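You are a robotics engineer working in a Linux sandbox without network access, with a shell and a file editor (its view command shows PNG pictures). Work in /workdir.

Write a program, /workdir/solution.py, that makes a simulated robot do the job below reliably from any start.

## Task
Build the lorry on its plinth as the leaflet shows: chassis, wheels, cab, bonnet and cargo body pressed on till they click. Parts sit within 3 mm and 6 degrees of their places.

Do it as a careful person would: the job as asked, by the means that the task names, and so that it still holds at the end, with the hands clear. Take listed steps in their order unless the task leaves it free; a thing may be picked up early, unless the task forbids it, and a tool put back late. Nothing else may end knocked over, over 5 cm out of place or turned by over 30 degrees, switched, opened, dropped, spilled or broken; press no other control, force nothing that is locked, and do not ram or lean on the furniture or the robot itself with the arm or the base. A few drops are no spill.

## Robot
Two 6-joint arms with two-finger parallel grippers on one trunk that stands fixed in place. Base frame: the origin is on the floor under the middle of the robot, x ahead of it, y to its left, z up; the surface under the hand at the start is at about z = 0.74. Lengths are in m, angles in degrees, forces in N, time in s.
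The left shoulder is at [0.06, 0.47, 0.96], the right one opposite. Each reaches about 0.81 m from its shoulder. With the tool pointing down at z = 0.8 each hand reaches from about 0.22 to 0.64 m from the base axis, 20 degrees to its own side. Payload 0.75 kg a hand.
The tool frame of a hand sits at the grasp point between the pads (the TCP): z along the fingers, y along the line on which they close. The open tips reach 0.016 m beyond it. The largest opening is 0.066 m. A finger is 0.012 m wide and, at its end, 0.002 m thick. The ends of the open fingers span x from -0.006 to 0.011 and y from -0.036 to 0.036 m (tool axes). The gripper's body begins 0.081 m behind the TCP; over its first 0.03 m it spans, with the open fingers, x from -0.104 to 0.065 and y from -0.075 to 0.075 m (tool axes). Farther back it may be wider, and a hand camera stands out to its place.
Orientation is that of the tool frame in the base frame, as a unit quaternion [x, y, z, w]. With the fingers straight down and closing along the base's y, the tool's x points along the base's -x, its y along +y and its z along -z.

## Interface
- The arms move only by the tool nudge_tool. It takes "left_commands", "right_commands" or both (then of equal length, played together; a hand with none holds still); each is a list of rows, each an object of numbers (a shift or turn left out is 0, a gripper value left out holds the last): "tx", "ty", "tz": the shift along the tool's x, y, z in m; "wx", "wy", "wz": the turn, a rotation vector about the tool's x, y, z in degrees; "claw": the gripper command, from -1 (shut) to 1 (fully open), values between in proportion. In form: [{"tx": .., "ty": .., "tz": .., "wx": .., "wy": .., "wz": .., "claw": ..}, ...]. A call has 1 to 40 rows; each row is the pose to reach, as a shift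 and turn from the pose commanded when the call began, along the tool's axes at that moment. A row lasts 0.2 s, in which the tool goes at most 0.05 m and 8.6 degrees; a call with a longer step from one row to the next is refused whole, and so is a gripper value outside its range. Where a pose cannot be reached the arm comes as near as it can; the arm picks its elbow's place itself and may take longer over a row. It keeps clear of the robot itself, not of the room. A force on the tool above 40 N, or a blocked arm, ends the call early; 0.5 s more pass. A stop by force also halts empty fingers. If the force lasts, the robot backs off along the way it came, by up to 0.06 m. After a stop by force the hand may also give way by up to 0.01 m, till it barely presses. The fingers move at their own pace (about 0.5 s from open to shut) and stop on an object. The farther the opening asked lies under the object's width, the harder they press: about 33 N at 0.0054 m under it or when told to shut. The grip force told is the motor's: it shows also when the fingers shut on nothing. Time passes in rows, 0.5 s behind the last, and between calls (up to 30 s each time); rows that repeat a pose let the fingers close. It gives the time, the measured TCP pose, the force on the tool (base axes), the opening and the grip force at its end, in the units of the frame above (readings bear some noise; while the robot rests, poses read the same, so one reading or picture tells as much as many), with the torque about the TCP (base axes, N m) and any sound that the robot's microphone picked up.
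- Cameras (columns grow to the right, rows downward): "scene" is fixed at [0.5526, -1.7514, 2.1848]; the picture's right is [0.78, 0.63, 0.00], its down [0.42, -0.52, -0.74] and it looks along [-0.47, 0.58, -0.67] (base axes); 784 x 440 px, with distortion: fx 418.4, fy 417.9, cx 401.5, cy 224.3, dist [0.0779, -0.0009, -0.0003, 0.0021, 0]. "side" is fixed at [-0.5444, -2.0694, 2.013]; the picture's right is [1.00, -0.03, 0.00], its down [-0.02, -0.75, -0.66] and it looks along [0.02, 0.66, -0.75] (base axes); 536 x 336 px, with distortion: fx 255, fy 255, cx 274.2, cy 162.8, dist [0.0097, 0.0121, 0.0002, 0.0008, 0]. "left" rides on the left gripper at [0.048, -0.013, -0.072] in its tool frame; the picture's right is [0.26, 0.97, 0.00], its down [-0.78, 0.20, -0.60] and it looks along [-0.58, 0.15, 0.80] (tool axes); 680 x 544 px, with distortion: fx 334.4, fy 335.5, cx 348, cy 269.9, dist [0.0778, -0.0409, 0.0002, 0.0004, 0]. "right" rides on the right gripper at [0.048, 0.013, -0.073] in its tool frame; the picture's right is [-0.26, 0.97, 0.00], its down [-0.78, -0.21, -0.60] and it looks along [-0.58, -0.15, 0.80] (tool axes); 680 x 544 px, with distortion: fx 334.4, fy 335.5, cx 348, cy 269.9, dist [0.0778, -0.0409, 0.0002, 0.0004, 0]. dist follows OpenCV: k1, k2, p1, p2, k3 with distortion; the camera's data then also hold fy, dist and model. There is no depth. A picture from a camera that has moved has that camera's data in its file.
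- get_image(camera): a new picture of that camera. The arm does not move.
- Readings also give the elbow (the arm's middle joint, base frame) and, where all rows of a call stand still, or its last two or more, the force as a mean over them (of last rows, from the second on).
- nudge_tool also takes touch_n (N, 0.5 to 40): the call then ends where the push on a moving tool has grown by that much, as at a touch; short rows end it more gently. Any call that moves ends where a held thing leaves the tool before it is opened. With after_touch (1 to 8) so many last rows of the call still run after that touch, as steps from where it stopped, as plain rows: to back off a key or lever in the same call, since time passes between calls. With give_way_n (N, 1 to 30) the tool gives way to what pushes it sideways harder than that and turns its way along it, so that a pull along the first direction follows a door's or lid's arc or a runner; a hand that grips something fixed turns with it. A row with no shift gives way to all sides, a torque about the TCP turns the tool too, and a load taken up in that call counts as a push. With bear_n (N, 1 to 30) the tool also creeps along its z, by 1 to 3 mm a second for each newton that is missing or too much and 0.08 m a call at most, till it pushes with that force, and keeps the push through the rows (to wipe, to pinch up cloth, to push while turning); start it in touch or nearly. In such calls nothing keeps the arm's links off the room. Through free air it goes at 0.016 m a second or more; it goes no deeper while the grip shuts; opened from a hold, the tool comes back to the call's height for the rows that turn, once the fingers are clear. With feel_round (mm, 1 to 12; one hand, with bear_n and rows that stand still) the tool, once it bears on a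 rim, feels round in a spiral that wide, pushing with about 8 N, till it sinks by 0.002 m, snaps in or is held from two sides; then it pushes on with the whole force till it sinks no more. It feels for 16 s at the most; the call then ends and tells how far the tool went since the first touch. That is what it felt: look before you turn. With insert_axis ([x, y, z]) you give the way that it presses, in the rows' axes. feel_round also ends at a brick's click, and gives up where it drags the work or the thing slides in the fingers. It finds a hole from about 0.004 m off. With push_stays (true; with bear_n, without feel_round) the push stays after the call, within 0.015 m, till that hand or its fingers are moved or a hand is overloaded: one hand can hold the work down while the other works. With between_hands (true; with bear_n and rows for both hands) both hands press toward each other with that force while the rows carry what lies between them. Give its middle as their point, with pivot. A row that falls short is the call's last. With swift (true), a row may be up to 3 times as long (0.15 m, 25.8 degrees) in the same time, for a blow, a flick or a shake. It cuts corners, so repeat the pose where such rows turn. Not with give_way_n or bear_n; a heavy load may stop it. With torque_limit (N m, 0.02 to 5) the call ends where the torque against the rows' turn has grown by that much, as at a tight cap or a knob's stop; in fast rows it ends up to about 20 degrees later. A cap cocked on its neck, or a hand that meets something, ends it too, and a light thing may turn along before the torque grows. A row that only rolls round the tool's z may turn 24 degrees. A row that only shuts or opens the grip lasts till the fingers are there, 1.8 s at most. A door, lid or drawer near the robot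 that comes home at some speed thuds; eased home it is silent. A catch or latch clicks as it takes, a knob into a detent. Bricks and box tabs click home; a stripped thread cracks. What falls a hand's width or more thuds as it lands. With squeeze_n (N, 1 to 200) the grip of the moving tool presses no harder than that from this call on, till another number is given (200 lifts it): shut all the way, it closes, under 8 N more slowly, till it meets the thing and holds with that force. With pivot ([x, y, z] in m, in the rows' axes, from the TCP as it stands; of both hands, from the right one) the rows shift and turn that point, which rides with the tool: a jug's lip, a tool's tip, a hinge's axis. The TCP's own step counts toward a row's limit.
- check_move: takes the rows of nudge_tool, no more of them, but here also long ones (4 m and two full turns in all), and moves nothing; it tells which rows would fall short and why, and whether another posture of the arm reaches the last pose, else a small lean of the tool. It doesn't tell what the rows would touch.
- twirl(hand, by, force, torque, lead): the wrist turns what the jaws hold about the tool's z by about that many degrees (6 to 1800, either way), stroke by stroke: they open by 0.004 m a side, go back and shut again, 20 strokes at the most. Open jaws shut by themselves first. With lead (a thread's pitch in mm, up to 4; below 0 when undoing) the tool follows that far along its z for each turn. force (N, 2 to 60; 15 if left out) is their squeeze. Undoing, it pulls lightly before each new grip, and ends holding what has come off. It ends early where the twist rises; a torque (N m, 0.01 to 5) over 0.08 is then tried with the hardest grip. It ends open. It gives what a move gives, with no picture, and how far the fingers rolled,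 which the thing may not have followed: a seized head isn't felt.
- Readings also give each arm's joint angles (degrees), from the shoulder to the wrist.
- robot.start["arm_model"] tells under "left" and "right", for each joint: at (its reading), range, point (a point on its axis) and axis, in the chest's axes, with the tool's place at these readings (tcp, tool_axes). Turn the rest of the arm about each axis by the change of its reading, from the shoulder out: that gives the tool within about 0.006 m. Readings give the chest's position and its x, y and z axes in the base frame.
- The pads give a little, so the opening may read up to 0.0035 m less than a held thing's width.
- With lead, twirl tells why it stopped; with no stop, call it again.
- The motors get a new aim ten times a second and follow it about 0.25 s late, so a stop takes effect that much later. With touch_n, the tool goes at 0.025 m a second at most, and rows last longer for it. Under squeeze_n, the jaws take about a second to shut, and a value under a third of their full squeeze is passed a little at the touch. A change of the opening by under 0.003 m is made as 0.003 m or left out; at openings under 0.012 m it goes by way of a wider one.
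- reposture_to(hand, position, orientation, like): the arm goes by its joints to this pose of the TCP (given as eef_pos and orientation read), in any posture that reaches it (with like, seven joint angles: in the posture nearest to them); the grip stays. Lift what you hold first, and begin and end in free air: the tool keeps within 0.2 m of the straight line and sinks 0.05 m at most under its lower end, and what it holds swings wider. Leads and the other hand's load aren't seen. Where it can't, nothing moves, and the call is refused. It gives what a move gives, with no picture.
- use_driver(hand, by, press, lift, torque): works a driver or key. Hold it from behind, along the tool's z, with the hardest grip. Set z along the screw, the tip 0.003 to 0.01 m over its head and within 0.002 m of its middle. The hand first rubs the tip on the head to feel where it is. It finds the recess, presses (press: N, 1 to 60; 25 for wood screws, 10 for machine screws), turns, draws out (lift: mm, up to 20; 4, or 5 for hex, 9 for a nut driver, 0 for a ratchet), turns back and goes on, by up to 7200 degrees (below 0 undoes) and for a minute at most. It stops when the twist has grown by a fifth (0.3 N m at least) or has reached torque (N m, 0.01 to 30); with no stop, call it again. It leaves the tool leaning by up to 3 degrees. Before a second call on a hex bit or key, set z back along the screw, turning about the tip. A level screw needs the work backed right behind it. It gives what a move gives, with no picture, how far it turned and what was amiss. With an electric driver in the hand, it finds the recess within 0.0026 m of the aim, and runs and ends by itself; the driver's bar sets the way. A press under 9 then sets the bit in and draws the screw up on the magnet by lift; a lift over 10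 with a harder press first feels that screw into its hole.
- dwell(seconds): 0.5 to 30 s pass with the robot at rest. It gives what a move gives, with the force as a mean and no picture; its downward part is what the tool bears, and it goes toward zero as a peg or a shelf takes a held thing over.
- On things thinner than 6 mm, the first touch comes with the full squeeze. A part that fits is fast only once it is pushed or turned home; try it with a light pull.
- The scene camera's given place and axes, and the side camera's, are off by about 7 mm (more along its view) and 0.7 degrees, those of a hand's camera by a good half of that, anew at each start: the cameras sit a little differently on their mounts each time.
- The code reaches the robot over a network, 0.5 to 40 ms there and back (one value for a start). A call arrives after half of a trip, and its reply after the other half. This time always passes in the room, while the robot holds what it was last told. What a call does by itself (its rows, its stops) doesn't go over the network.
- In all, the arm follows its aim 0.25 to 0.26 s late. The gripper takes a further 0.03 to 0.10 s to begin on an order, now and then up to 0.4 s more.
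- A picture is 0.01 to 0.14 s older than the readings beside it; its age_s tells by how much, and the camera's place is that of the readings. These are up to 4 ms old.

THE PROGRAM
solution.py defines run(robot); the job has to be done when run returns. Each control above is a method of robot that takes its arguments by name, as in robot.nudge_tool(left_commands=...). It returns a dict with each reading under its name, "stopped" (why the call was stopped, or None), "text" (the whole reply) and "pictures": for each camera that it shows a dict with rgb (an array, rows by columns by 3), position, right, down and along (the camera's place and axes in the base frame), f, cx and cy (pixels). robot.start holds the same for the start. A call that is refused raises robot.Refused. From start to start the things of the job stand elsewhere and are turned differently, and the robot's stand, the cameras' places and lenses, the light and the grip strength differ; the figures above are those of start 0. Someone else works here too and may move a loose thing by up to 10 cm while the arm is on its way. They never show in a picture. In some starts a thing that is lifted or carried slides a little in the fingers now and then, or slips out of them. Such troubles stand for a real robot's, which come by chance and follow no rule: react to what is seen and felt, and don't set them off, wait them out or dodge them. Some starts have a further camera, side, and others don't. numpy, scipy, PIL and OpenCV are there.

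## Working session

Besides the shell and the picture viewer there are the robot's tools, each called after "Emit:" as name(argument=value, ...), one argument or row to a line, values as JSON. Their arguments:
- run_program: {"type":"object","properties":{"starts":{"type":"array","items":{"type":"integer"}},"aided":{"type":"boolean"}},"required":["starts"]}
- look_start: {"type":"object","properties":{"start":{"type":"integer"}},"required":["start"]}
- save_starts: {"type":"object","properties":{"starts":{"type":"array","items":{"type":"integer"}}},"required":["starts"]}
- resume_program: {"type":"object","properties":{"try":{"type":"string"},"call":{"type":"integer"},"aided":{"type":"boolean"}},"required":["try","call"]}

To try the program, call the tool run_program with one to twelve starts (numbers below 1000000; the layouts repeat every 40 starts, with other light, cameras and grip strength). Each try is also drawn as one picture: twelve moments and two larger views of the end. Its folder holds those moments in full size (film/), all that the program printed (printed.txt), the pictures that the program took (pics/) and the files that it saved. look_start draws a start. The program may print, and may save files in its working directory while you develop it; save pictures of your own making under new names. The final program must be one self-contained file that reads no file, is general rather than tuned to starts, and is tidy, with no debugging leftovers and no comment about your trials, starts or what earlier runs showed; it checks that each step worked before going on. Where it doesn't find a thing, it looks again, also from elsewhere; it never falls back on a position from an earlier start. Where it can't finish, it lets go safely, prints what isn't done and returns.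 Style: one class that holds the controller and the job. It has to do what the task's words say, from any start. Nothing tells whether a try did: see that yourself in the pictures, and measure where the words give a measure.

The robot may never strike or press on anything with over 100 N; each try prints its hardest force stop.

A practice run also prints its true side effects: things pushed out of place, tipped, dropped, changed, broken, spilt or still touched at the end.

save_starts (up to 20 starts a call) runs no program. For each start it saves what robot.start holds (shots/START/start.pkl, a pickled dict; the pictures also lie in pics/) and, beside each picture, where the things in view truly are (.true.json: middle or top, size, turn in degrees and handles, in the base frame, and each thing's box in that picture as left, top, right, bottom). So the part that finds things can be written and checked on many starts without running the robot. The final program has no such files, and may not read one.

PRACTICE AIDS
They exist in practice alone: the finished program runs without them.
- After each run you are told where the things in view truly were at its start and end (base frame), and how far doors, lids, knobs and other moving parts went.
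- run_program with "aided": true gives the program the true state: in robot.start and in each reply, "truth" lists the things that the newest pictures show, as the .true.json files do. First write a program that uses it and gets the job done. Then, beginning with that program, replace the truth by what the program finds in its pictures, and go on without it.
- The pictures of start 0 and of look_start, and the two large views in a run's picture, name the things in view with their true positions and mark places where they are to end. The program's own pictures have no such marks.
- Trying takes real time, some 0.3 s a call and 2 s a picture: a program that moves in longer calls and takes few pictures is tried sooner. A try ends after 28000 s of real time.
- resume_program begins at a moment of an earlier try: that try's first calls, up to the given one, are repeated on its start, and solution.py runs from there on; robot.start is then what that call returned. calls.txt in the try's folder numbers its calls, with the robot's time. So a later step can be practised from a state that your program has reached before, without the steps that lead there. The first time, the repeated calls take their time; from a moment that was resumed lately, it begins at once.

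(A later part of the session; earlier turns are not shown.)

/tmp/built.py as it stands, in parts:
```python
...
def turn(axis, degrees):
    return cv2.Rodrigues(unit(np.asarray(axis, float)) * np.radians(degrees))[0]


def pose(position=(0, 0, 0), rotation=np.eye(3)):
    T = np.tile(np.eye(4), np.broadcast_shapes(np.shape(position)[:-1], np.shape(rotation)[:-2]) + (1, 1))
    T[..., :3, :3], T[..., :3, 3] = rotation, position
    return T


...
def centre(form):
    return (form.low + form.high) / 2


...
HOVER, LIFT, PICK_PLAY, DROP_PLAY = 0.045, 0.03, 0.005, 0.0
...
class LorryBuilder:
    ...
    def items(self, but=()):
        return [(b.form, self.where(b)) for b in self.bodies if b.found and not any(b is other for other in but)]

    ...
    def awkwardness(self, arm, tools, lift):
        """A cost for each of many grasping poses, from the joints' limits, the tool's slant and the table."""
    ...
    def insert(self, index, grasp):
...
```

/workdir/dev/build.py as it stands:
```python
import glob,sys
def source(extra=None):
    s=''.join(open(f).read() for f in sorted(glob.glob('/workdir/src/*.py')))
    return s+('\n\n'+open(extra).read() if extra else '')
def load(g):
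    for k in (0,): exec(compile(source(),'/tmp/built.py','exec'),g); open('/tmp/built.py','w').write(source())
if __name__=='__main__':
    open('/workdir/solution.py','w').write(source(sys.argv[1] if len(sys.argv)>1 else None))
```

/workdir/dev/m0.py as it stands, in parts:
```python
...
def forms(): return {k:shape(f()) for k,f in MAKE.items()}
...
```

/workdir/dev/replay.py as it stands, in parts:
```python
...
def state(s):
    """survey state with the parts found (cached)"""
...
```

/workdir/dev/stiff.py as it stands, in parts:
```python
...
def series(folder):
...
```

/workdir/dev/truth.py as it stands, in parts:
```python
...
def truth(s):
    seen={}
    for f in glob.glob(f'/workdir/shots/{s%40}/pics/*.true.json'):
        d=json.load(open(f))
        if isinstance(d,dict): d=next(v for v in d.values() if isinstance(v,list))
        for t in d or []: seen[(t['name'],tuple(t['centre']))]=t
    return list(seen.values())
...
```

```bash
cd /workdir && for s in 9 28; do echo == $s; awk '/before/{p=1} p' runs/012_start$s/log.txt | sed -e 's/nudge_ //' -e 's/ w[0-9.]* g[0-9]* / /' | awk '/^  #/{printf "%s ", $0; next} {print}' | cut -c1-250 | tail -n 70; done | grep -v "^  look" | sed -e 's/  */ /g' | cut -c1-220 | head -100; tail -12 runs/012_start6/log.txt | head -3; grep "#3[5-9]\|#4" runs/012_start6/log.txt | cut -c1-200
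```

```text
== 9
 #62 l n4 [2.6 1.9 3.7] F[-2.7 3.9 27.1] 154 chassis: ramp 30 [ 0.5 -0.7 -0.3] [-2.1 -2.2 -0.1]
 #63 l n4 [2. 1.9 3.2] F[-1. -0.4 27.7] 155 chassis: ramp 32 [ 0.8 -0.9 -0.2] [-2.7 -2.8 -0. ]
 #64 l n4 [0.1 0.1 3.7] F[-2.6 3.1 31.1] 157 chassis: ramp 34 [ 0.9 -0.9 -0.2] [-2.7 -2.9 0.1]
 #65 l n4 [1.5 1.7 2.6] F[ 1.1 0.5 29.3] 158 chassis: ramp 36 [ 0.9 -1.2 -2.7] [-3.2 -3.3 0. ]
 #66 l n4 [-0.1 0.1 4. ] F[-2.3 2. 29.3] 159 chassis: ramp 37 [ 1.1 -1.2 -2.8] [-3.2 -3.4 0. ]
 #67 l n4 [ 1.5 1.4 -2.4] F[ 0.7 -1.9 28.3] 161 chassis: ramp 25 [ 0.9 -1.1 -4.2] [-3.4 -3.5 0. ]
 #68 l n4 [-1. -0.9 -4. ] F[ 1.1 -0.3 19.1] 162 chassis: ramp 18 [ 0.8 -1.1 -4.2] [-3.4 -3.5 0. ]
 #69 l n4 [-0.7 -0.4 -4. ] F[ 2.8 -3.6 14.7] 163 chassis: ramp 12 [ 0.7 -1.1 -4.2] [-3.4 -3.5 0. ]
 #70 l n4 [-2.2 -1.4 -3.9] F[ 3. -1.8 11.3] 164 chassis: ramp 6 [ 0.4 -0.9 -4.3] [-2.8 -2.9 -0. ]
 #71 l n4 [-2.2 -1. -3.9] F[ 2.3 -1.3 9.4] 166 chassis: ramp 3 [ 0.3 -0.8 -4.6] [-2.3 -2.6 -0. ]
 #72 l n4 [-1.5 -0.4 -3.9] F[ 1.1 -1.9 5.3] 167 chassis: ramp 1 [ 0.1 -0.8 -4.7] [-2.1 -2.1 -0. ]
 #73 l n4 [-1.6 -0.9 -3.3] F[ 0.7 -2.8 2.5] 168 chassis: ramp 0 [-0. -0.7 -4.6] [-1.9 -2. 0.1]
 168 chassis: seen [-1.4 -0.4 0.4] [-0.5 -0.2 -0. ]
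 #75 l n2 [0. 0. 0.] F[-0.9 0.9 1.6] #76 l n6 [ -4.4 -1.8 -54.3] F[ 2.5 -2.8 -0.5] look 20 tool moved [-0. -0.1 -0.2] left:0.68/198 righ:0.43/86 plin:0.86/204 chas:0.71/608 drum:0.60/88
 172 chassis: result [-1.7 -0. 0.8] [ 0.5 -0.2 0. ]
 #78 l n4 [ -3.7 1.7 -49.3] F[-0.8 -0.5 0.1] #79 l n19 [ 118.7 363.8 -143.6] F[ 1.3 -0.2 1.1] #80 r n25 [-57.1 490.4 182.9] F[-1.2 -0.2 0.2] look 21 tool moved [-0.8 0. -0.1] plin:0.66/198 chas:0.56/1171 whee:0.61/80 eng
 183 side: chassis [-1. 0. 0.4] [ 0.6 -0.1 0. ]
 #82 r n5 [ -2.3 -69.5 -7.6] F[-2.4 -2. 0.3] look 22 tool moved [-0.6 0.2 0.1] plin:0.62/307 chas:0.62/797 cab:0.57/210 bonn:0.53/180 stee:0.38/81
 186 side: chassis [-0.4 0.1 0.3] [0.5 0. 0. ]
 #84 r n23 [ 166.3 119.5 -496.4] F[ 1.1 0.1 -0.1] #85 l n2 [0. 0. 0.] F[-1.1 0.2 -0.4] #86 l n30 [ 31.6 63.2 207.2] F[-0.9 -0.2 -1.7] look 23 tool moved [-0.3 -0.1 0.1] left:0.61/417 whee:0.52/382 whee:0.48/318 radi:0.33
 #88 l n5 [ 3. -1.9 24.3] F[-1.5 0.1 -0.8] look 24 tool moved [-0.1 0.1 0.2] left:0.68/310 whee:0.67/319 whee:0.65/172 radi:0.39/125
 #90 l n4 [ 1.1 -0.9 20. ] F[-0.6 -0.3 -0.3] look 25 tool moved [-0.2 -0.2 -0. ] left:0.69/262 whee:0.61/334 whee:0.56/67 radi:0.44/116
 #92 l n2 [0. 0. 0.] F[-1.4 -0.6 -1. ] #93 l n5 [ 10.2 7.4 -26.9] F[ 0.9 0.8 -1.2] #94 l n21 [314.6 -49.8 133. ] F[ 0.4 -0.2 -1.3] look 26 tool moved [ 0.2 0.5 -0.1] left:0.72/205 plin:0.78/90 chas:0.44/370 whee:0.64/328
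 #96 l n3 [11.4 -1.7 3.9] F[-1.9 0.1 -1.5] #97 l n3 [ 0.1 -0. 0.2] F[-0.6 1.7 -1.1] #98 l n3 [-0.1 -0. 0.2] F[ 1.8 -0.2 -0.7] #99 l n3 [-0. -0.1 0. ] F[ 0.2 0.4 -1.2] look 27 tool moved [ 0.2 0.1 -0.3] left:0.75/205 chas
 #101 l n3 [-0.3 0.1 0.4] F[-0.8 1.2 -1.5] #102 l n3 [ 0. -0. -0.] F[ 1.5 -0.3 -1.1] look 28 tool moved [ 0. 0.1 -0.1] left:0.76/205 chas:0.48/451 whee:0.64/329
 220 wheel: before [-0. 0.3 16.4] [ 0.3 0.1 -0. ]
 #104 l n8 [14.5 -1.1 5.8] F[0.6 2.1 1.7] 223 wheel: down [-0.4 1.2 2.8] [-0.1 0.1 0.2]
 #105 r n2 [0. 0. 0.] F[-0.5 0.3 -0.4] #106 r n25 [-35.4 506.5 224.1] F[1.8 1.4 0.6] look 29 tool moved [ 0.4 -0.1 0.7] righ:0.67/96 plin:0.44/306 chas:0.49/267 whee:0.52/133 bonn:0.51/217 drum:0.40/85
 #108 r n4 [10.2 -1.6 22.7] F[-1.9 -2.5 0.7] #109 r n3 [ 0.1 -0. 0.3] F[ 0.3 1.4 -1.5] look 30 tool moved [ 0.4 -0.1 0.5] righ:0.68/126 plin:0.51/261 chas:0.45/152 whee:0.33/82 bonn:0.41/78
 #111 r n3 [ 1.2 -0.2 3. ] F[-0.3 -1.8 0.7] #112 r n4 [ 2.3 -0.7 2.4] F[ 0.1 -0.1 1.2] 236 wheel: brace 6 [-3. -0.5 -2. ] [-0. -0.5 -0.1]
 #113 r n4 [1. 0. 4.] F[-1.3 -2.5 2.9] 237 wheel: brace 12 [-3. -0.2 -1.5] [-0. -0.5 -0.1]
 #114 r n4 [ 2.7 -0.1 3.1] F[-0.9 -0.6 6.9] 238 wheel: brace 18 [-4.5 -0.4 -0.6] [-0.1 -1.1 -0.1]
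 #115 r n4 [ 2.3 -0.1 3.3] F[-1. -2.8 12.7] 240 wheel: brace 24 [-5.3 -0.4 -0.3] [-0. -1.5 -0.1]
 #116 r n4 [ 3.7 -0.4 2.6] F[-2.4 -3.8 15.8] 241 wheel: brace 28 [-5.8 -0.3 -0.1] [ 0. -2. 0.1]
 #117 r n4 [ 4.4 -0.5 2.2] F[-0.1 -0.5 16.3] 242 wheel: brace 28 [-5.5 -0.3 -0.2] [-0.1 -2.7 -0.1]
 #118 r n4 [ 2.4 -0.1 3.2] F[-3.9 -6.4 21.2] 244 wheel: brace 28 [-5.6 -0.2 -0.2] [-0.1 -2.9 -0.1]
 #119 l n4 [ 1.1 -0.6 0.9] F[-0.5 2.9 -1.4] 245 wheel: ramp 4 [-0.4 1.3 2.9] [ 0.1 -0.1 1.2]
 #120 l n4 [1.9 0.5 1.3] F[-1.8 6.1 0.1] 246 wheel: ramp 7 [-0.4 1.2 2.8] [0.2 0.1 1.2]
 #121 l n4 [2.5 0.5 0.9] F[-1.5 10.2 0. ] 248 wheel: ramp 10 [-0.5 1.3 2.7] [0.2 0.2 1.1]
 #122 l n4 [2. 0.7 1. ] F[-3.1 14.2 1.4] 249 wheel: ramp 13 [-0.6 1.6 2.7] [0.2 0.4 1. ]
 #123 l n4 [2.2 1.5 0.9] F[-2.7 15.8 1.8] 250 wheel: ramp 16 [-0.7 1.5 2.6] [0.4 0.6 1. ]
 #124 l n4 [2.2 1.2 0.4] F[-2.4 19.6 4.2] 252 wheel: ramp 19 [-0.8 1.5 2.4] [0.5 0.7 1.1]
 #125 l n4 [ 3. 1.5 -0.5] F[-0.3 20.4 5.2] 253 wheel: ramp 22 [-0.9 1.4 2.3] [0.7 0.9 1.1]
 #126 l n4 [ 3.4 1. -1.6] F[-0.6 22.2 2.2] 254 wheel: ramp 25 [-0.7 1.3 1.8] [1.2 1. 1.2]
 #127 l n4 [ 3.5 1. -0.5] F[-0.4 23.5 -2.7] heard: snap 256 wheel: ramp 27 [-0.5 1.1 1.1] [1.3 1.4 1.1]
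 #128 l n4 [2.5 0.1 3.1] F[-1.9 29. 0.2] 257 wheel: ramp 29 [-0.6 1.1 0.6] [1.1 1.7 1.2]
 #129 l n4 [0.7 1.8 0.8] F[ 0.8 27.5 -1.1] 258 wheel: ramp 29 [-0.6 1. 0.3] [1.1 1.7 1.2]
 #130 l n4 [-3.7 0.1 -1.6] F[ 4.7 22.5 4.4] 260 wheel: ramp 20 [-0.7 1.1 0.2] [0.8 1.6 0.9]
 #131 l n4 [-3.1 -1.3 -3.6] F[ 4.5 16.7 -1. ] 261 wheel: ramp 14 [-0.8 0.9 0.2] [0.8 1.7 1. ]
 #132 l n4 [-3.7 -1.9 -2.3] F[ 6.3 11.4 -5.1] 262 wheel: ramp 8 [-0.6 0.8 0.3] [0.8 1.4 1.1]
 #133 l n4 [-4.9 -3.1 0.5] F[ 2.9 8. -7.3] 264 wheel: ramp 4 [-0.5 0.9 0.3] [0.7 1.1 1.2]
 #134 l n4 [-5.2 -1.5 1.9] F[ 0.7 5.5 -2.5] 265 wheel: ramp 1 [-0.5 0.9 0.3] [0.6 0.5 1.3]
 #135 l n4 [-3.9 -0.2 0.4] F[1.1 3.1 4.4] 266 wheel: ramp 0 [-0.6 1. 0.4] [0.7 0. 1.3]
 266 wheel: seen [-0.6 0.6 1.7] [ 0.1 -0.3 1.5]
 #137 l n2 [0. 0. 0.] F[ 2.1 0. -0.2] #138 l n6 [ -0.3 -2.9 -45.9] F[0.3 0.2 1.1] look 32 tool moved [-0.2 0. 0.1] left:0.77/209 plin:0.77/118 chas:0.60/566 whee:0.62/289
 269 wheel: result [-0.4 0.2 1.4] [ 0.1 -0.7 1.5]
 #140 l n4 [ 18.5 7.7 -46.7] F[ 1.1 -1.6 0.7] #141 l n19 [-234.1 69.5 -244.2] F[ 1.4 -0.2 0.2] #142 r n4 [ 2.2 3.2 -0.9] F[-0.8 -4. 19.9] 277 drag: drag [-5.5 -0.4 -0.2] [ 0.1 -3.2 -0.1]
 #143 r n4 [ 2.2 3.2 -0.9] F[ 4.6 1.7 15.8] 278 drag: drag [-5.3 -0.3 -0.4] [ 0.3 -3.6 -0. ]
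 #144 r n4 [ 2.2 3.2 -0.9] F[ 8.9 8. 12.6] 279 drag: drag [-4.7 -0.1 -0.8] [ 0.5 -4.1 0.2]
 #145 r n4 [ 2.2 3.2 -0.9] F[ 9.1 6.4 13.2] 281 drag: drag [-3.3 0.9 -1.4] [ 0.5 -4.2 0.4]
 #146 r n4 [ 2.2 3.2 -0.9] F[10.4 5.2 14.2] 282 drag: drag [-2.7 1.4 -1.6] [ 0.7 -4.1 0.5]
 #147 r n4 [ 2.2 3.2 -0.9] F[10.3 4.6 14. ] 283 drag: drag [-0.3 4.1 -3. ] [ 0.7 -4.1 0.5]
 #148 r n4 [ 2.2 3.2 -0.9] F[10.9 4.2 13.6] 285 drag: drag [ 1. 6. -3.5] [ 0.7 -4.2 0.6]
 #149 r n4 [ 2.2 3.2 -0.9] F[11. 3.2 14. ] 286 drag: drag [ 3.8 9.3 -5. ] [ 0.7 -4. 0.6]
 #150 r n4 [ 2.2 3.2 -0.9] F[ 9.9 1.8 13.9] 287 drag: drag [ 5.2 11.9 -5.8] [ 0.8 -4. 0.6]
 #151 r n4 [ 2.2 3.2 -0.9] F[ 9.9 2.5 13.7] 288 drag: drag [ 8. 15.8 -7. ] [ 0.7 -4. 0.6]
 #152 r n11 [-47.4 -13.7 -54.4] F[-0.4 0. -0.2] look 33 tool moved [ 0. -0. -0.1] righ:0.67/100 plin:0.53/303 chas:0.54/321 whee:0.53/166 engi:0.48/81 bonn:0.45/88 drum:0.40/86
 291 drag: plinth moved [-0.2 0.4 -0. ] [-0. -0. -0.1]
== 28
 142 chassis: before [-1. 0.5 10.7] [ 0.1 0.1 -0. ]
 #54 l n5 [ 0.1 -0.7 10.9] F[-2.3 2. 1.3] 143 chassis: down [-0.9 -0.4 1.7] [0.2 0.1 0. ]
 #55 l n2 [0. 0. 0.] F[-2. 1.7 5.3] {'bear_n': 30, 'insert_axis': [-0.0033, -0.0137, 0.9999], 'feel_round': 2}the left tool went since the first touch: [0.0003, 0.0011, -0.0015] | heard: snap | stopped in row 2 (left han
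 160 chassis: seen [-1.3 -0.5 0.6] [-0.4 -0.1 -0.1]
 #57 l n2 [0. 0. 0.] F[ 0.2 -1. -0.1] #58 l n6 [ -3.9 -1. -59.3] F[ 0.8 0. -1.8] look 20 tool moved [ 0.2 -0.1 -0.1] left:0.60/200 righ:0.42/96 plin:0.82/206 chas:0.63/582 roof:0.60/76 drum:0.59/152
 163 chassis: result [-1.4 0.2 0.4] [ 0.2 -0.3 -0. ]
 #60 l n4 [ -2.2 -0.1 -59. ] F[-0.9 0.6 -1.2] #61 l n20 [ 78.1 414.8 -120. ] F[1.8 0. 1.2] #62 repost l n0 F[0.1 0.5 2.1] #63 r n23 [ -9.5 459.1 175.5] F[-1.3 -1.1 0.7] look 21 tool moved [-0.8 0.6 0.1] plin:0.51/311 cha
 175 side: chassis [-0.9 0.3 -0.1] [ 0.6 -0.3 -0. ]
 #65 r n6 [-18.8 -83.7 -4.4] F[-2.6 -1.3 0.1] look 22 tool moved [ 0.1 -0.4 0.1] plin:0.67/274 chas:0.61/916 radi:0.37/72 cab:0.54/209 bonn:0.36/167
 178 side: chassis [-0.4 0.3 -0.3] [ 0.6 -0.2 -0.1]
 #67 r n25 [ 129.4 146.9 -457.5] F[0.9 0.5 0.3] #68 l n2 [0. 0. 0.] F[-1.7 -1.6 -1.3] #69 l n17 [ 68.1 -11.3 192.5] F[ 0.7 0.3 -0.4] look 23 tool moved [-0.1 -0.6 -0.3] left:0.67/419 whee:0.51/328 whee:0.48/347 bonn:0.59
 #71 l n5 [ 1.6 -0.3 25.1] F[ 0.2 -0.7 0.1] look 24 tool moved [-0.1 -0.1 -0.1] left:0.68/330 whee:0.60/385 whee:0.47/166 bonn:0.66/188
 #73 l n4 [ 1.5 -0.3 20. ] F[-1.7 0.2 -0.2] look 25 tool moved [-0.1 0. -0.1] left:0.69/321 whee:0.61/407 whee:0.39/87 bonn:0.71/182 seat:0.67/65
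 #75 l n2 [0. 0. 0.] F[ 1.3 -0.9 0.2] #76 l n5 [ -1.7 6.9 -29.5] F[ 1. -0.4 -0.9] #77 l n20 [330.8 -53.6 -3.1] F[-1.8 1. -0.3] look 26 tool moved [-0. 0.7 0.3] left:0.71/209 plin:0.83/129 chas:0.58/379 whee:0.64/442 radi
 #79 l n4 [11.7 -1.3 -2.5] F[-0.5 1.3 -0.5] #80 l n3 [ 0.2 -0. -0.2] F[-0.1 -0.2 -0.8] #81 l n3 [ 0.1 -0. -0.4] F[0.6 0.7 0.9] #82 l n3 [ 0.1 -0.1 -0.2] F[ 1. -1.3 -0.7] look 27 tool moved [-0.2 0.3 0.1] left:0.73/204 pl
 #84 l n3 [ 0.2 -0.3 -0.2] F[0.3 0.6 0. ] #85 l n3 [ 0. -0. -0.2] F[ 0.5 -0.6 -0.6] #86 l n3 [ 0. 0. -0.1] F[-0.3 1. -0.8] #87 l n3 [ 0. -0. -0.1] F[-0.7 0.7 0.3] look 28 tool moved [-0.1 0.2 -0. ] left:0.70/212 plin:0.8
 214 wheel: before [-0.7 -0. 17.1] [ 0.1 0.1 -0.1]
 #89 l n8 [15.6 -1. -0.5] F[-0.3 1.9 2.3] 217 wheel: down [-0.1 0.6 3.2] [0.1 0.3 0.1]
 #90 r n2 [0. 0. 0.] F[-0.3 0. -0.5] #91 r n40 [ 4. 459.4 239.7] F[0.7 0.7 1.5] #92 r n1 [-10.2 -1.7 -9. ] F[-0.6 -0.8 0.4] look 29 tool moved [-0.5 0.6 0.2] plin:0.40/319 chas:0.45/299 whee:0.37/160 radi:0.38/149 bonn:0
 #94 r n4 [10.5 -1.7 23.4] F[-1. -0.2 0.2] look 30 tool moved [-0.1 0.2 0.4] righ:0.56/78 plin:0.42/287 chas:0.42/198 whee:0.18/113 radi:0.26/76 bonn:0.30/73 drum:0.05/65
 #96 r n3 [ 1.4 -0.4 3.1] F[-0.1 -0.8 1.6] #97 r n4 [ 1.5 -0.3 2.2] F[-0.4 0.2 0.3] 232 wheel: brace 6 [-3.1 -0.3 -1.1] [-0.1 -0.5 0.1]
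 #98 r n4 [1.4 0. 3.7] F[-1. -1.3 1. ] 234 wheel: brace 12 [-3.9 -0.4 -0.8] [-0.1 -0.9 -0.1]
 #99 r n4 [ 2.6 -0.2 3.2] F[-1.4 -3.4 7.6] 235 wheel: brace 18 [-4.5 -0.7 -0.2] [-0.1 -1.1 0. ]
 #100 r n4 [ 3.3 -0.2 2.9] F[-2.7 -4.5 13.6] 236 wheel: brace 24 [-5.6 -0.7 0.3] [-0.1 -1.6 -0.1]
 #101 r n4 [ 4.2 -0.2 2.4] F[-2.5 -5. 18.3] 238 wheel: brace 28 [-5.5 -0.9 0.2] [-0.2 -2.2 -0.1]
 #102 r n4 [ 4.4 -0.3 2.4] F[-0.9 -3. 19.9] 239 wheel: brace 28 [-5.3 -1.1 0.3] [-0.1 -3. -0. ]
 #103 r n4 [ 3.8 -0.6 2.6] F[-2.3 -3.6 21.6] 240 wheel: brace 28 [-5.2 -1.2 0.2] [-0.2 -3.4 -0. ]
 #104 l n4 [ 1.3 -0.7 0.2] F[-2.5 4.6 -2.5] 242 wheel: ramp 4 [-0.8 0.5 3. ] [0.1 0.3 0. ]
 #105 l n4 [1.8 0.4 1.3] F[-1.9 6.9 -0.6] 243 wheel: ramp 7 [-1. 0.2 3.1] [ 0.2 0.3 -0.1]
 #106 l n4 [2.3 1.1 0.8] F[-2.2 7.6 -0.8] 244 wheel: ramp 10 [-0.9 0.1 2.6] [ 0.4 0.3 -0.2]
  #41 nudge_ l n13 [ -18.  -154.   -22.1] F[ 0.6 -1.   0. ] w0.0 g26 heard: thud | stopped in row 6 (left hand): the held thing left the tool; the commanded pose is now the measured one
Traceback (most recent call last):
  File "solution.py", line 1442, in run
  #36 nudge_ l n4 [ 0.1 -0.1 20. ] F[-0.6  1.2  0. ] w66.0 g0 
```

```bash
cd /workdir
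grep -B1 -A1 "snap" runs/012_start{5,9,28}/log.txt | grep -v look | cut -c1-170; cat > /tmp/q.py <<'E'
import sys; sys.path.insert(0,'/workdir/dev')
from stiff import *
S=[s for f in ('012_start5','012_start9','012_start28') for s in series(f) if s.clean and 'bear_n' not in s.k]
for side in (1,-1):
  for f in ('012_start5','012_start9','012_start28'):
    A=[s for s in series(f) if s.clean and 'bear_n' not in s.k and s.side==side]
    hold=[s for s in A if all(len({str(r) for r in v[-3:]})==1 and len(v)>=3 for kk,v in s.k.items() if 'commands' in kk) and any('commands' in kk for kk in s.k)]
    out=[]
    for j in range(6):
        t=np.array([s.tau[j] for s in hold]); d=np.array([s.d[j] for s in hold]); g=np.array([s.g[j] for s in hold])
        M=np.c_[t,np.ones(len(t)),g] if j in (1,2) else np.c_[t,np.ones(len(t))]
        c=np.linalg.lstsq(M,d,rcond=None)[0]; out.append('%.3f(%.2f,%.2f) r%.2f'%(c[0],c[1],c[-1],np.std(d-M@c)))
    print(side,f,len(hold),' | '.join(out))
E
OMP_NUM_THREADS=1 python3 /tmp/q.py
```

```text
runs/012_start5/log.txt-  176 chassis: turn [1.2 0.4 1.7] [-1.4 -1.4 -0.5]
runs/012_start5/log.txt:  #78 nudge_ l n4 [2.2 2.2 3.9] F[ 0.3 -1.7 12.7] w39.5 g33 heard: snap
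runs/012_start5/log.txt-  177 chassis: ramp 22 [0.9 0.2 0.2] [-1.5 -1.5 -0.4]
--
runs/012_start5/log.txt-  277 wheel: ramp 19 [ 0.6 -0.7  3. ] [-0.5 -1.1 -0.3]
runs/012_start5/log.txt:  #146 nudge_ l n4 [3.8 1.2 0.3] F[-0.7 19.2 -3.3] w52.2 g33 heard: snap
runs/012_start5/log.txt-  279 wheel: ramp 22 [ 0.4 -0.4  2.1] [-0.8 -1.4 -0.3]
--
runs/012_start9/log.txt-  149 chassis: ramp 18 [-0.1 -0.6  1.1] [-1.  -0.8 -0. ]
runs/012_start9/log.txt:  #59 nudge_ l n4 [1.2 0.5 4. ] F[-1.3  1.4 18.1] w39.4 g31 heard: snap
runs/012_start9/log.txt-  150 chassis: ramp 22 [-0.1 -0.4 -0. ] [-1.2 -1.2 -0.1]
--
runs/012_start9/log.txt-  254 wheel: ramp 25 [-0.7  1.3  1.8] [1.2 1.  1.2]
runs/012_start9/log.txt:  #127 nudge_ l n4 [ 3.5  1.  -0.5] F[-0.4 23.5 -2.7] w51.8 g31 heard: snap
runs/012_start9/log.txt-  256 wheel: ramp 27 [-0.5  1.1  1.1] [1.3 1.4 1.1]
--
runs/012_start28/log.txt-  143 chassis: down [-0.9 -0.4  1.7] [0.2 0.1 0. ]
runs/012_start28/log.txt:  #55 nudge_ l n2 [0. 0. 0.] F[-2.   1.7  5.3] w39.4 g28 {'bear_n': 30, 'insert_axis': [-0.0033, -0.0137, 0.9999], 'feel_round': 2}the left tool 
runs/012_start28/log.txt-  160 chassis: felt 30 [-0.5 -0.1  0.3] [-1.   0.5 -0. ]
--
runs/012_start28/log.txt-  248 wheel: ramp 19 [-0.9  0.3  1.1] [ 0.8  1.1 -0.2]
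runs/012_start28/log.txt:  #110 nudge_ l n4 [ 4.   0.3 -0.3] F[-2.3 20.6  2.4] w51.8 g27 heard: snap
runs/012_start28/log.txt-  250 wheel: ramp 22 [-0.6  0.4  0.4] [ 0.5  1.7 -0.1]
1 012_start5 56 0.361(0.04,0.04) r0.17 | 0.167(1.57,-0.81) r0.55 | 0.212(-0.61,2.10) r0.25 | 0.754(-0.12,-0.12) r0.15 | 0.247(0.18,0.18) r0.51 | 4.357(0.04,0.04) r0.19
1 012_start9 37 0.374(-0.01,-0.01) r0.22 | 0.207(0.39,0.38) r0.40 | 0.163(-0.39,1.34) r0.25 | 0.879(0.06,0.06) r0.24 | 0.481(-0.00,-0.00) r0.41 | 5.755(-0.01,-0.01) r0.34
1 012_start28 17 0.361(0.01,0.01) r0.18 | -0.519(-67.48,60.18) r0.45 | 0.246(60.38,-147.51) r0.10 | 0.746(-0.21,-0.21) r0.19 | 0.129(0.21,0.21) r0.39 | 3.514(0.10,0.10) r0.16
-1 012_start5 17 0.392(0.07,0.07) r0.08 | 0.149(1.90,-0.81) r0.13 | 0.176(-1.56,3.69) r0.10 | 0.645(-0.30,-0.30) r0.12 | 0.318(0.46,0.46) r0.14 | -1.036(0.17,0.17) r0.24
-1 012_start9 17 0.428(0.02,0.02) r0.05 | 0.139(4.37,-2.77) r0.17 | 0.181(-3.26,6.88) r0.16 | 0.826(-0.08,-0.08) r0.11 | 0.327(0.57,0.57) r0.11 | 2.584(-0.11,-0.11) r0.19
-1 012_start28 17 0.406(-0.08,-0.08) r0.08 | 0.149(-0.69,1.07) r0.13 | 0.194(4.52,-10.19) r0.08 | 0.202(0.25,0.25) r0.16 | 0.317(0.46,0.46) r0.14 | 10.103(-0.33,-0.33) r0.26
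```

```bash
cd /workdir && cat dev/truth.py dev/chk_plan.py dev/dry.py dev/fake.py | cut -c1-220; ls dev/cache
```

```text
import json,glob,numpy as np
def truth(s):
    seen={}
    for f in glob.glob(f'/workdir/shots/{s%40}/pics/*.true.json'):
        d=json.load(open(f))
        if isinstance(d,dict): d=next(v for v in d.values() if isinstance(v,list))
        for t in d or []: seen[(t['name'],tuple(t['centre']))]=t
    return list(seen.values())
if __name__=='__main__':
    np.set_printoptions(linewidth=200,suppress=True,precision=3); T={}
    for s in range(40):
        for t in truth(s): T.setdefault(t['name'],[]).append([s]+t['centre'])
    for n,v in T.items():
        v=np.array(v); print(n,len(v),v[:,1:].min(0),v[:,1:].max(0))
    print([tuple(map(float,x)) for x in np.array(T['oil drum']) if x[2]<-0.37 or x[2]>0.0 or x[3]<0.762])
exec(open('/workdir/dev/replay.py').read())
def nominal(i): return pose(np.array(STEPS[i][1])/1000,turn(X,STEPS[i][2]))
def go(s,shift):
    t=time.time(); b=state(s); out=[]; x0=b.plinth.T[0,3]
    if shift: b.plinth.T[0,3]=max(min(x0,shift),x0-0.115)
    for i,p in enumerate(b.parts):
        goal=b.plinth.T@nominal(i); txt=''
        for k in range(4):
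            g=b.plan(p,goal,goal[:3,2]*(STEPS[i][3]/1000+0.015))
            if not np.isfinite(g.cost): txt+='XX'; break
            tilt=lambda T:np.degrees(np.arccos(-T[2,2]))
            txt+='%s%.1f(%.0f/%.0f)'%(g.arm.name[0].upper(),g.cost,tilt(p.T@g.start@g.tool),tilt((goal if g.stop is None else g.stop)@g.end@g.tool))
            if g.stop is None: break
            p.T=g.stop; txt+='>'
        out.append(p.kind[:4]+' '+txt); p.T=goal
    print(s,'x %.3f->%.3f y %.3f'%(x0,b.plinth.T[0,3],b.plinth.T[1,3]),'%.0fs'%(time.time()-t),' | '.join(out),flush=True)
if __name__=='__main__':
    for s in sys.argv[2:]: go(int(s),float(sys.argv[1]))
"""dry run of the job code on the kinematic fake (no vision): python3 dev/dry.py start steps..."""
exec(open('/workdir/dev/replay.py').read()); exec(open('/workdir/dev/harness.py').read())
from fake import Fake
os.chdir('/tmp'); s=int(sys.argv[1]); a=state(s); f=Fake(globals(),s); f.Refused=ValueError; f.held={}
b=Dev(f); b.write=b.robot.log=(lambda t:None if t.startswith('  #') else print(t))
for k in('bodies','mats','plinth','parts','covariance','table','leaflet'): setattr(b,k,getattr(a,k))
for x,y in zip(b.arms,a.arms): x.calibration=y.calibration; b.park(x)
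b.observe=lambda *a,**k:None
pick,let_go=b.pick,b.let_go
def pk(body,g): f.held[g.arm.name]=g.width-.001; return pick(body,g)
def lg(arm,*a): f.held[arm.name]=0; return let_go(arm,*a)
b.pick,b.let_go=pk,lg
for i in map(int,sys.argv[2:]):
    b.tag='%d %s'%(i,STEPS[i][0]); t=time.time(); b.fit(i); print('cpu %.1f calls %d'%(time.time()-t,f.calls))
"""kinematic stand-in for the robot: checks rows, no pictures"""
import pickle,numpy as np
class Fake:
    def __init__(s,g,start):
        s.g=g; s.start=pickle.load(open(f'/workdir/shots/{start%40}/start.pkl','rb')); s.r={k:v for k,v in s.start.items() if k!='pictures'}; s.t=0; s.calls=0
        s.cmd={h:g['pose'](s.r[h+'_eef_pos'],g['Rotation'].from_quat(s.r[h+'_orientation']).as_matrix()) for h in('left','right')}
    def put(s,h,T):
        g=s.g; s.cmd[h]=T; side=1 if h=='left' else -1; q=g['joints_for'](side,T)
        if np.abs(g['gap'](g['forward'](side,q).tool,T)).max()>1e-3 or q[4]<2: print('  FAKE: unreachable',h,q.round())
        q=q-np.array([0,-.78,0,0,0,0])+np.array([0,.575,.2,.2,.2,0])*g['gravity_load'](side,q); T=g['forward'](side,q).tool
        s.r[h+'_eef_pos']=list(T[:3,3]); s.r[h+'_orientation']=list(g['Rotation'].from_matrix(T[:3,:3]).as_quat())
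    def reply(s): s.calls+=1; return dict(s.r,stopped=None,text='',time=s.t)
    def reposture_to(s,hand,position,orientation,like=None):
        s.put(hand,s.g['pose'](position,s.g['Rotation'].from_quat(orientation).as_matrix())); s.t+=3; return s.reply()
    def nudge_tool(s,left_commands=None,right_commands=None,**o):
        g=s.g
        for h,rows in (('left',left_commands),('right',right_commands)):
            if not rows: continue
            assert len(rows)<=40; T0=P=s.cmd[h]
            for r in rows:
                T=T0@g['step'](np.r_[[r[k] for k in('tx','ty','tz')],np.radians([r[k] for k in('wx','wy','wz')])]); v=g['gap'](P,T); P=T
                assert np.linalg.norm(v[:3])<=0.05 and np.degrees(np.linalg.norm(v[3:]))<=8.6,v
                s.put(h,T); s.r[h+'_gripper_width']=max((r['claw']+1)*0.033,getattr(s,'held',{}).get(h,0))
            n=len(rows)
        s.t+=n*.2+.5; return s.reply()
state11.pkl
state13.pkl
state3.pkl
state5.pkl
state6.pkl
```

```bash
cd /workdir && cat > /tmp/q.py <<'E'
import sys; sys.path.insert(0,'/workdir/dev')
from replay import *
b=state(5)
for a in b.arms: a.calibration[:]=0
for s in range(40):
    tr={t['name']:t for t in truth(s)}; out=[]
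    x0=tr['lorry chassis']['centre'][0] if 'lorry chassis' in tr else 0
    for name,kind in (('cab roof','roof'),('lorry windscreen','windscreen'),('tailgate','tailgate'),('lorry fuel tank','tank'),('lorry cab','cab')):
        if name not in tr: out.append(kind[:4]+' ?'); continue
        t=tr[name]; f=b.forms[kind]; g=f.grasps; res=None
        for dx in np.arange(0,0.16,0.01):
            T=pose(np.array(t['centre'])-X*dx,turn(Z,t['yaw']+90))@pose(-centre(f))
            c=min((b.awkwardness(a,T@g.twins@g.tools[:,None],Z*LIFT).min(1)+g.costs).min() for a in b.arms)
            if c<4.5: res=dx; break
        out.append('%s(%.2f,%.2f,%4.0f,t%d) %s'%(kind[:4],*t['centre'][:2],t['yaw']+90,t['tilt'],'-' if res==0 else '%.0f'%(res*100)) if kind=='roof' or res else '')
    print(s,'%.2f'%x0,' '.join(out))
E
OMP_NUM_THREADS=1 python3 /tmp/q.py
```

```text
0 0.51 roof(0.60,-0.06,   5,t0) 4 wind(0.64,-0.18,   5,t0) 2   
1 0.46 roof(0.55,-0.14,  -1,t0) -    
2 0.41 roof(0.51,-0.12,   4,t0) -    
3 0.36 roof(0.48,-0.13,   0,t0) -    
4 0.46 roof(0.58,-0.13,   0,t0) -    
5 0.41 roof(0.52,-0.08,   2,t0) -    
6 0.46 roof(0.57,-0.09, 238,t0) 2    
7 0.41 roof(0.53,-0.08,   0,t0) -    
8 0.46 roof(0.57,-0.11,  -1,t0) -    
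9 0.41 roof(0.53,-0.08,   0,t0) -    
10 0.46 roof(0.58,-0.09,  -2,t0) -    
11 0.56 roof(0.67,-0.11, -14,t0) 2 wind(0.70,-0.25,   0,t0) 6 tail(0.66,-0.25,   0,t0) 2  
12 0.41 roof(0.53,-0.08,   0,t0) -    
13 0.46 roof(0.57,-0.13,   0,t0) -    
14 0.46 roof(0.58,-0.13,   0,t0) -    
15 0.51 roof(0.61,-0.13,   1,t0) 1    
16 0.51 roof(0.58,-0.13,  90,t0) -    
17 0.46 roof(0.58,-0.13,   0,t0) -    
18 0.46 roof(0.55,-0.09, -75,t0) -    
19 0.46 roof(0.58,-0.08,   0,t0) -    
20 0.56 roof(0.67,-0.10, -88,t0) - wind(0.70,-0.25,   0,t0) 6 tail(0.66,-0.25,   0,t0) 2  
21 0.47 roof(0.57,-0.14,   1,t0) -    
22 0.46 roof(0.58,-0.13,   0,t0) -    
23 0.46 roof(0.57,-0.12,   2,t0) -    
24 0.46 roof(0.58,-0.11, 196,t0) 2    
25 0.46 roof(0.58,-0.13,   0,t0) -    
26 0.46 roof(0.58,-0.13,   0,t0) -    
27 0.46 roof(0.57,-0.12, 266,t0) -    
28 0.36 roof(0.47,-0.12, -12,t0) -    
29 0.51 roof(0.62,-0.15, -76,t0) - wind(0.65,-0.25,   0,t0) 1   
30 0.46 roof(0.57,-0.10,  69,t0) -    
31 0.43 roof(0.53,-0.08,   0,t0) -    
32 0.46 roof(0.55,-0.13,   3,t0) -    
33 0.46 roof(0.56,-0.14,   7,t0) -    
34 0.46 roof(0.56,-0.10, 135,t0) -    
35 0.46 roof(0.56,-0.14,  -1,t0) -    
36 0.56 roof(0.68,-0.13,   0,t0) 7 wind(0.70,-0.25,   0,t0) 6 tail(0.66,-0.25,   0,t0) 2  
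37 0.46 roof(0.58,-0.08,   0,t0) -    
38 0.46 roof(0.57,-0.11, 190,t0) -    
39 0.53 roof(0.62,-0.13,  -2,t0) -    
```

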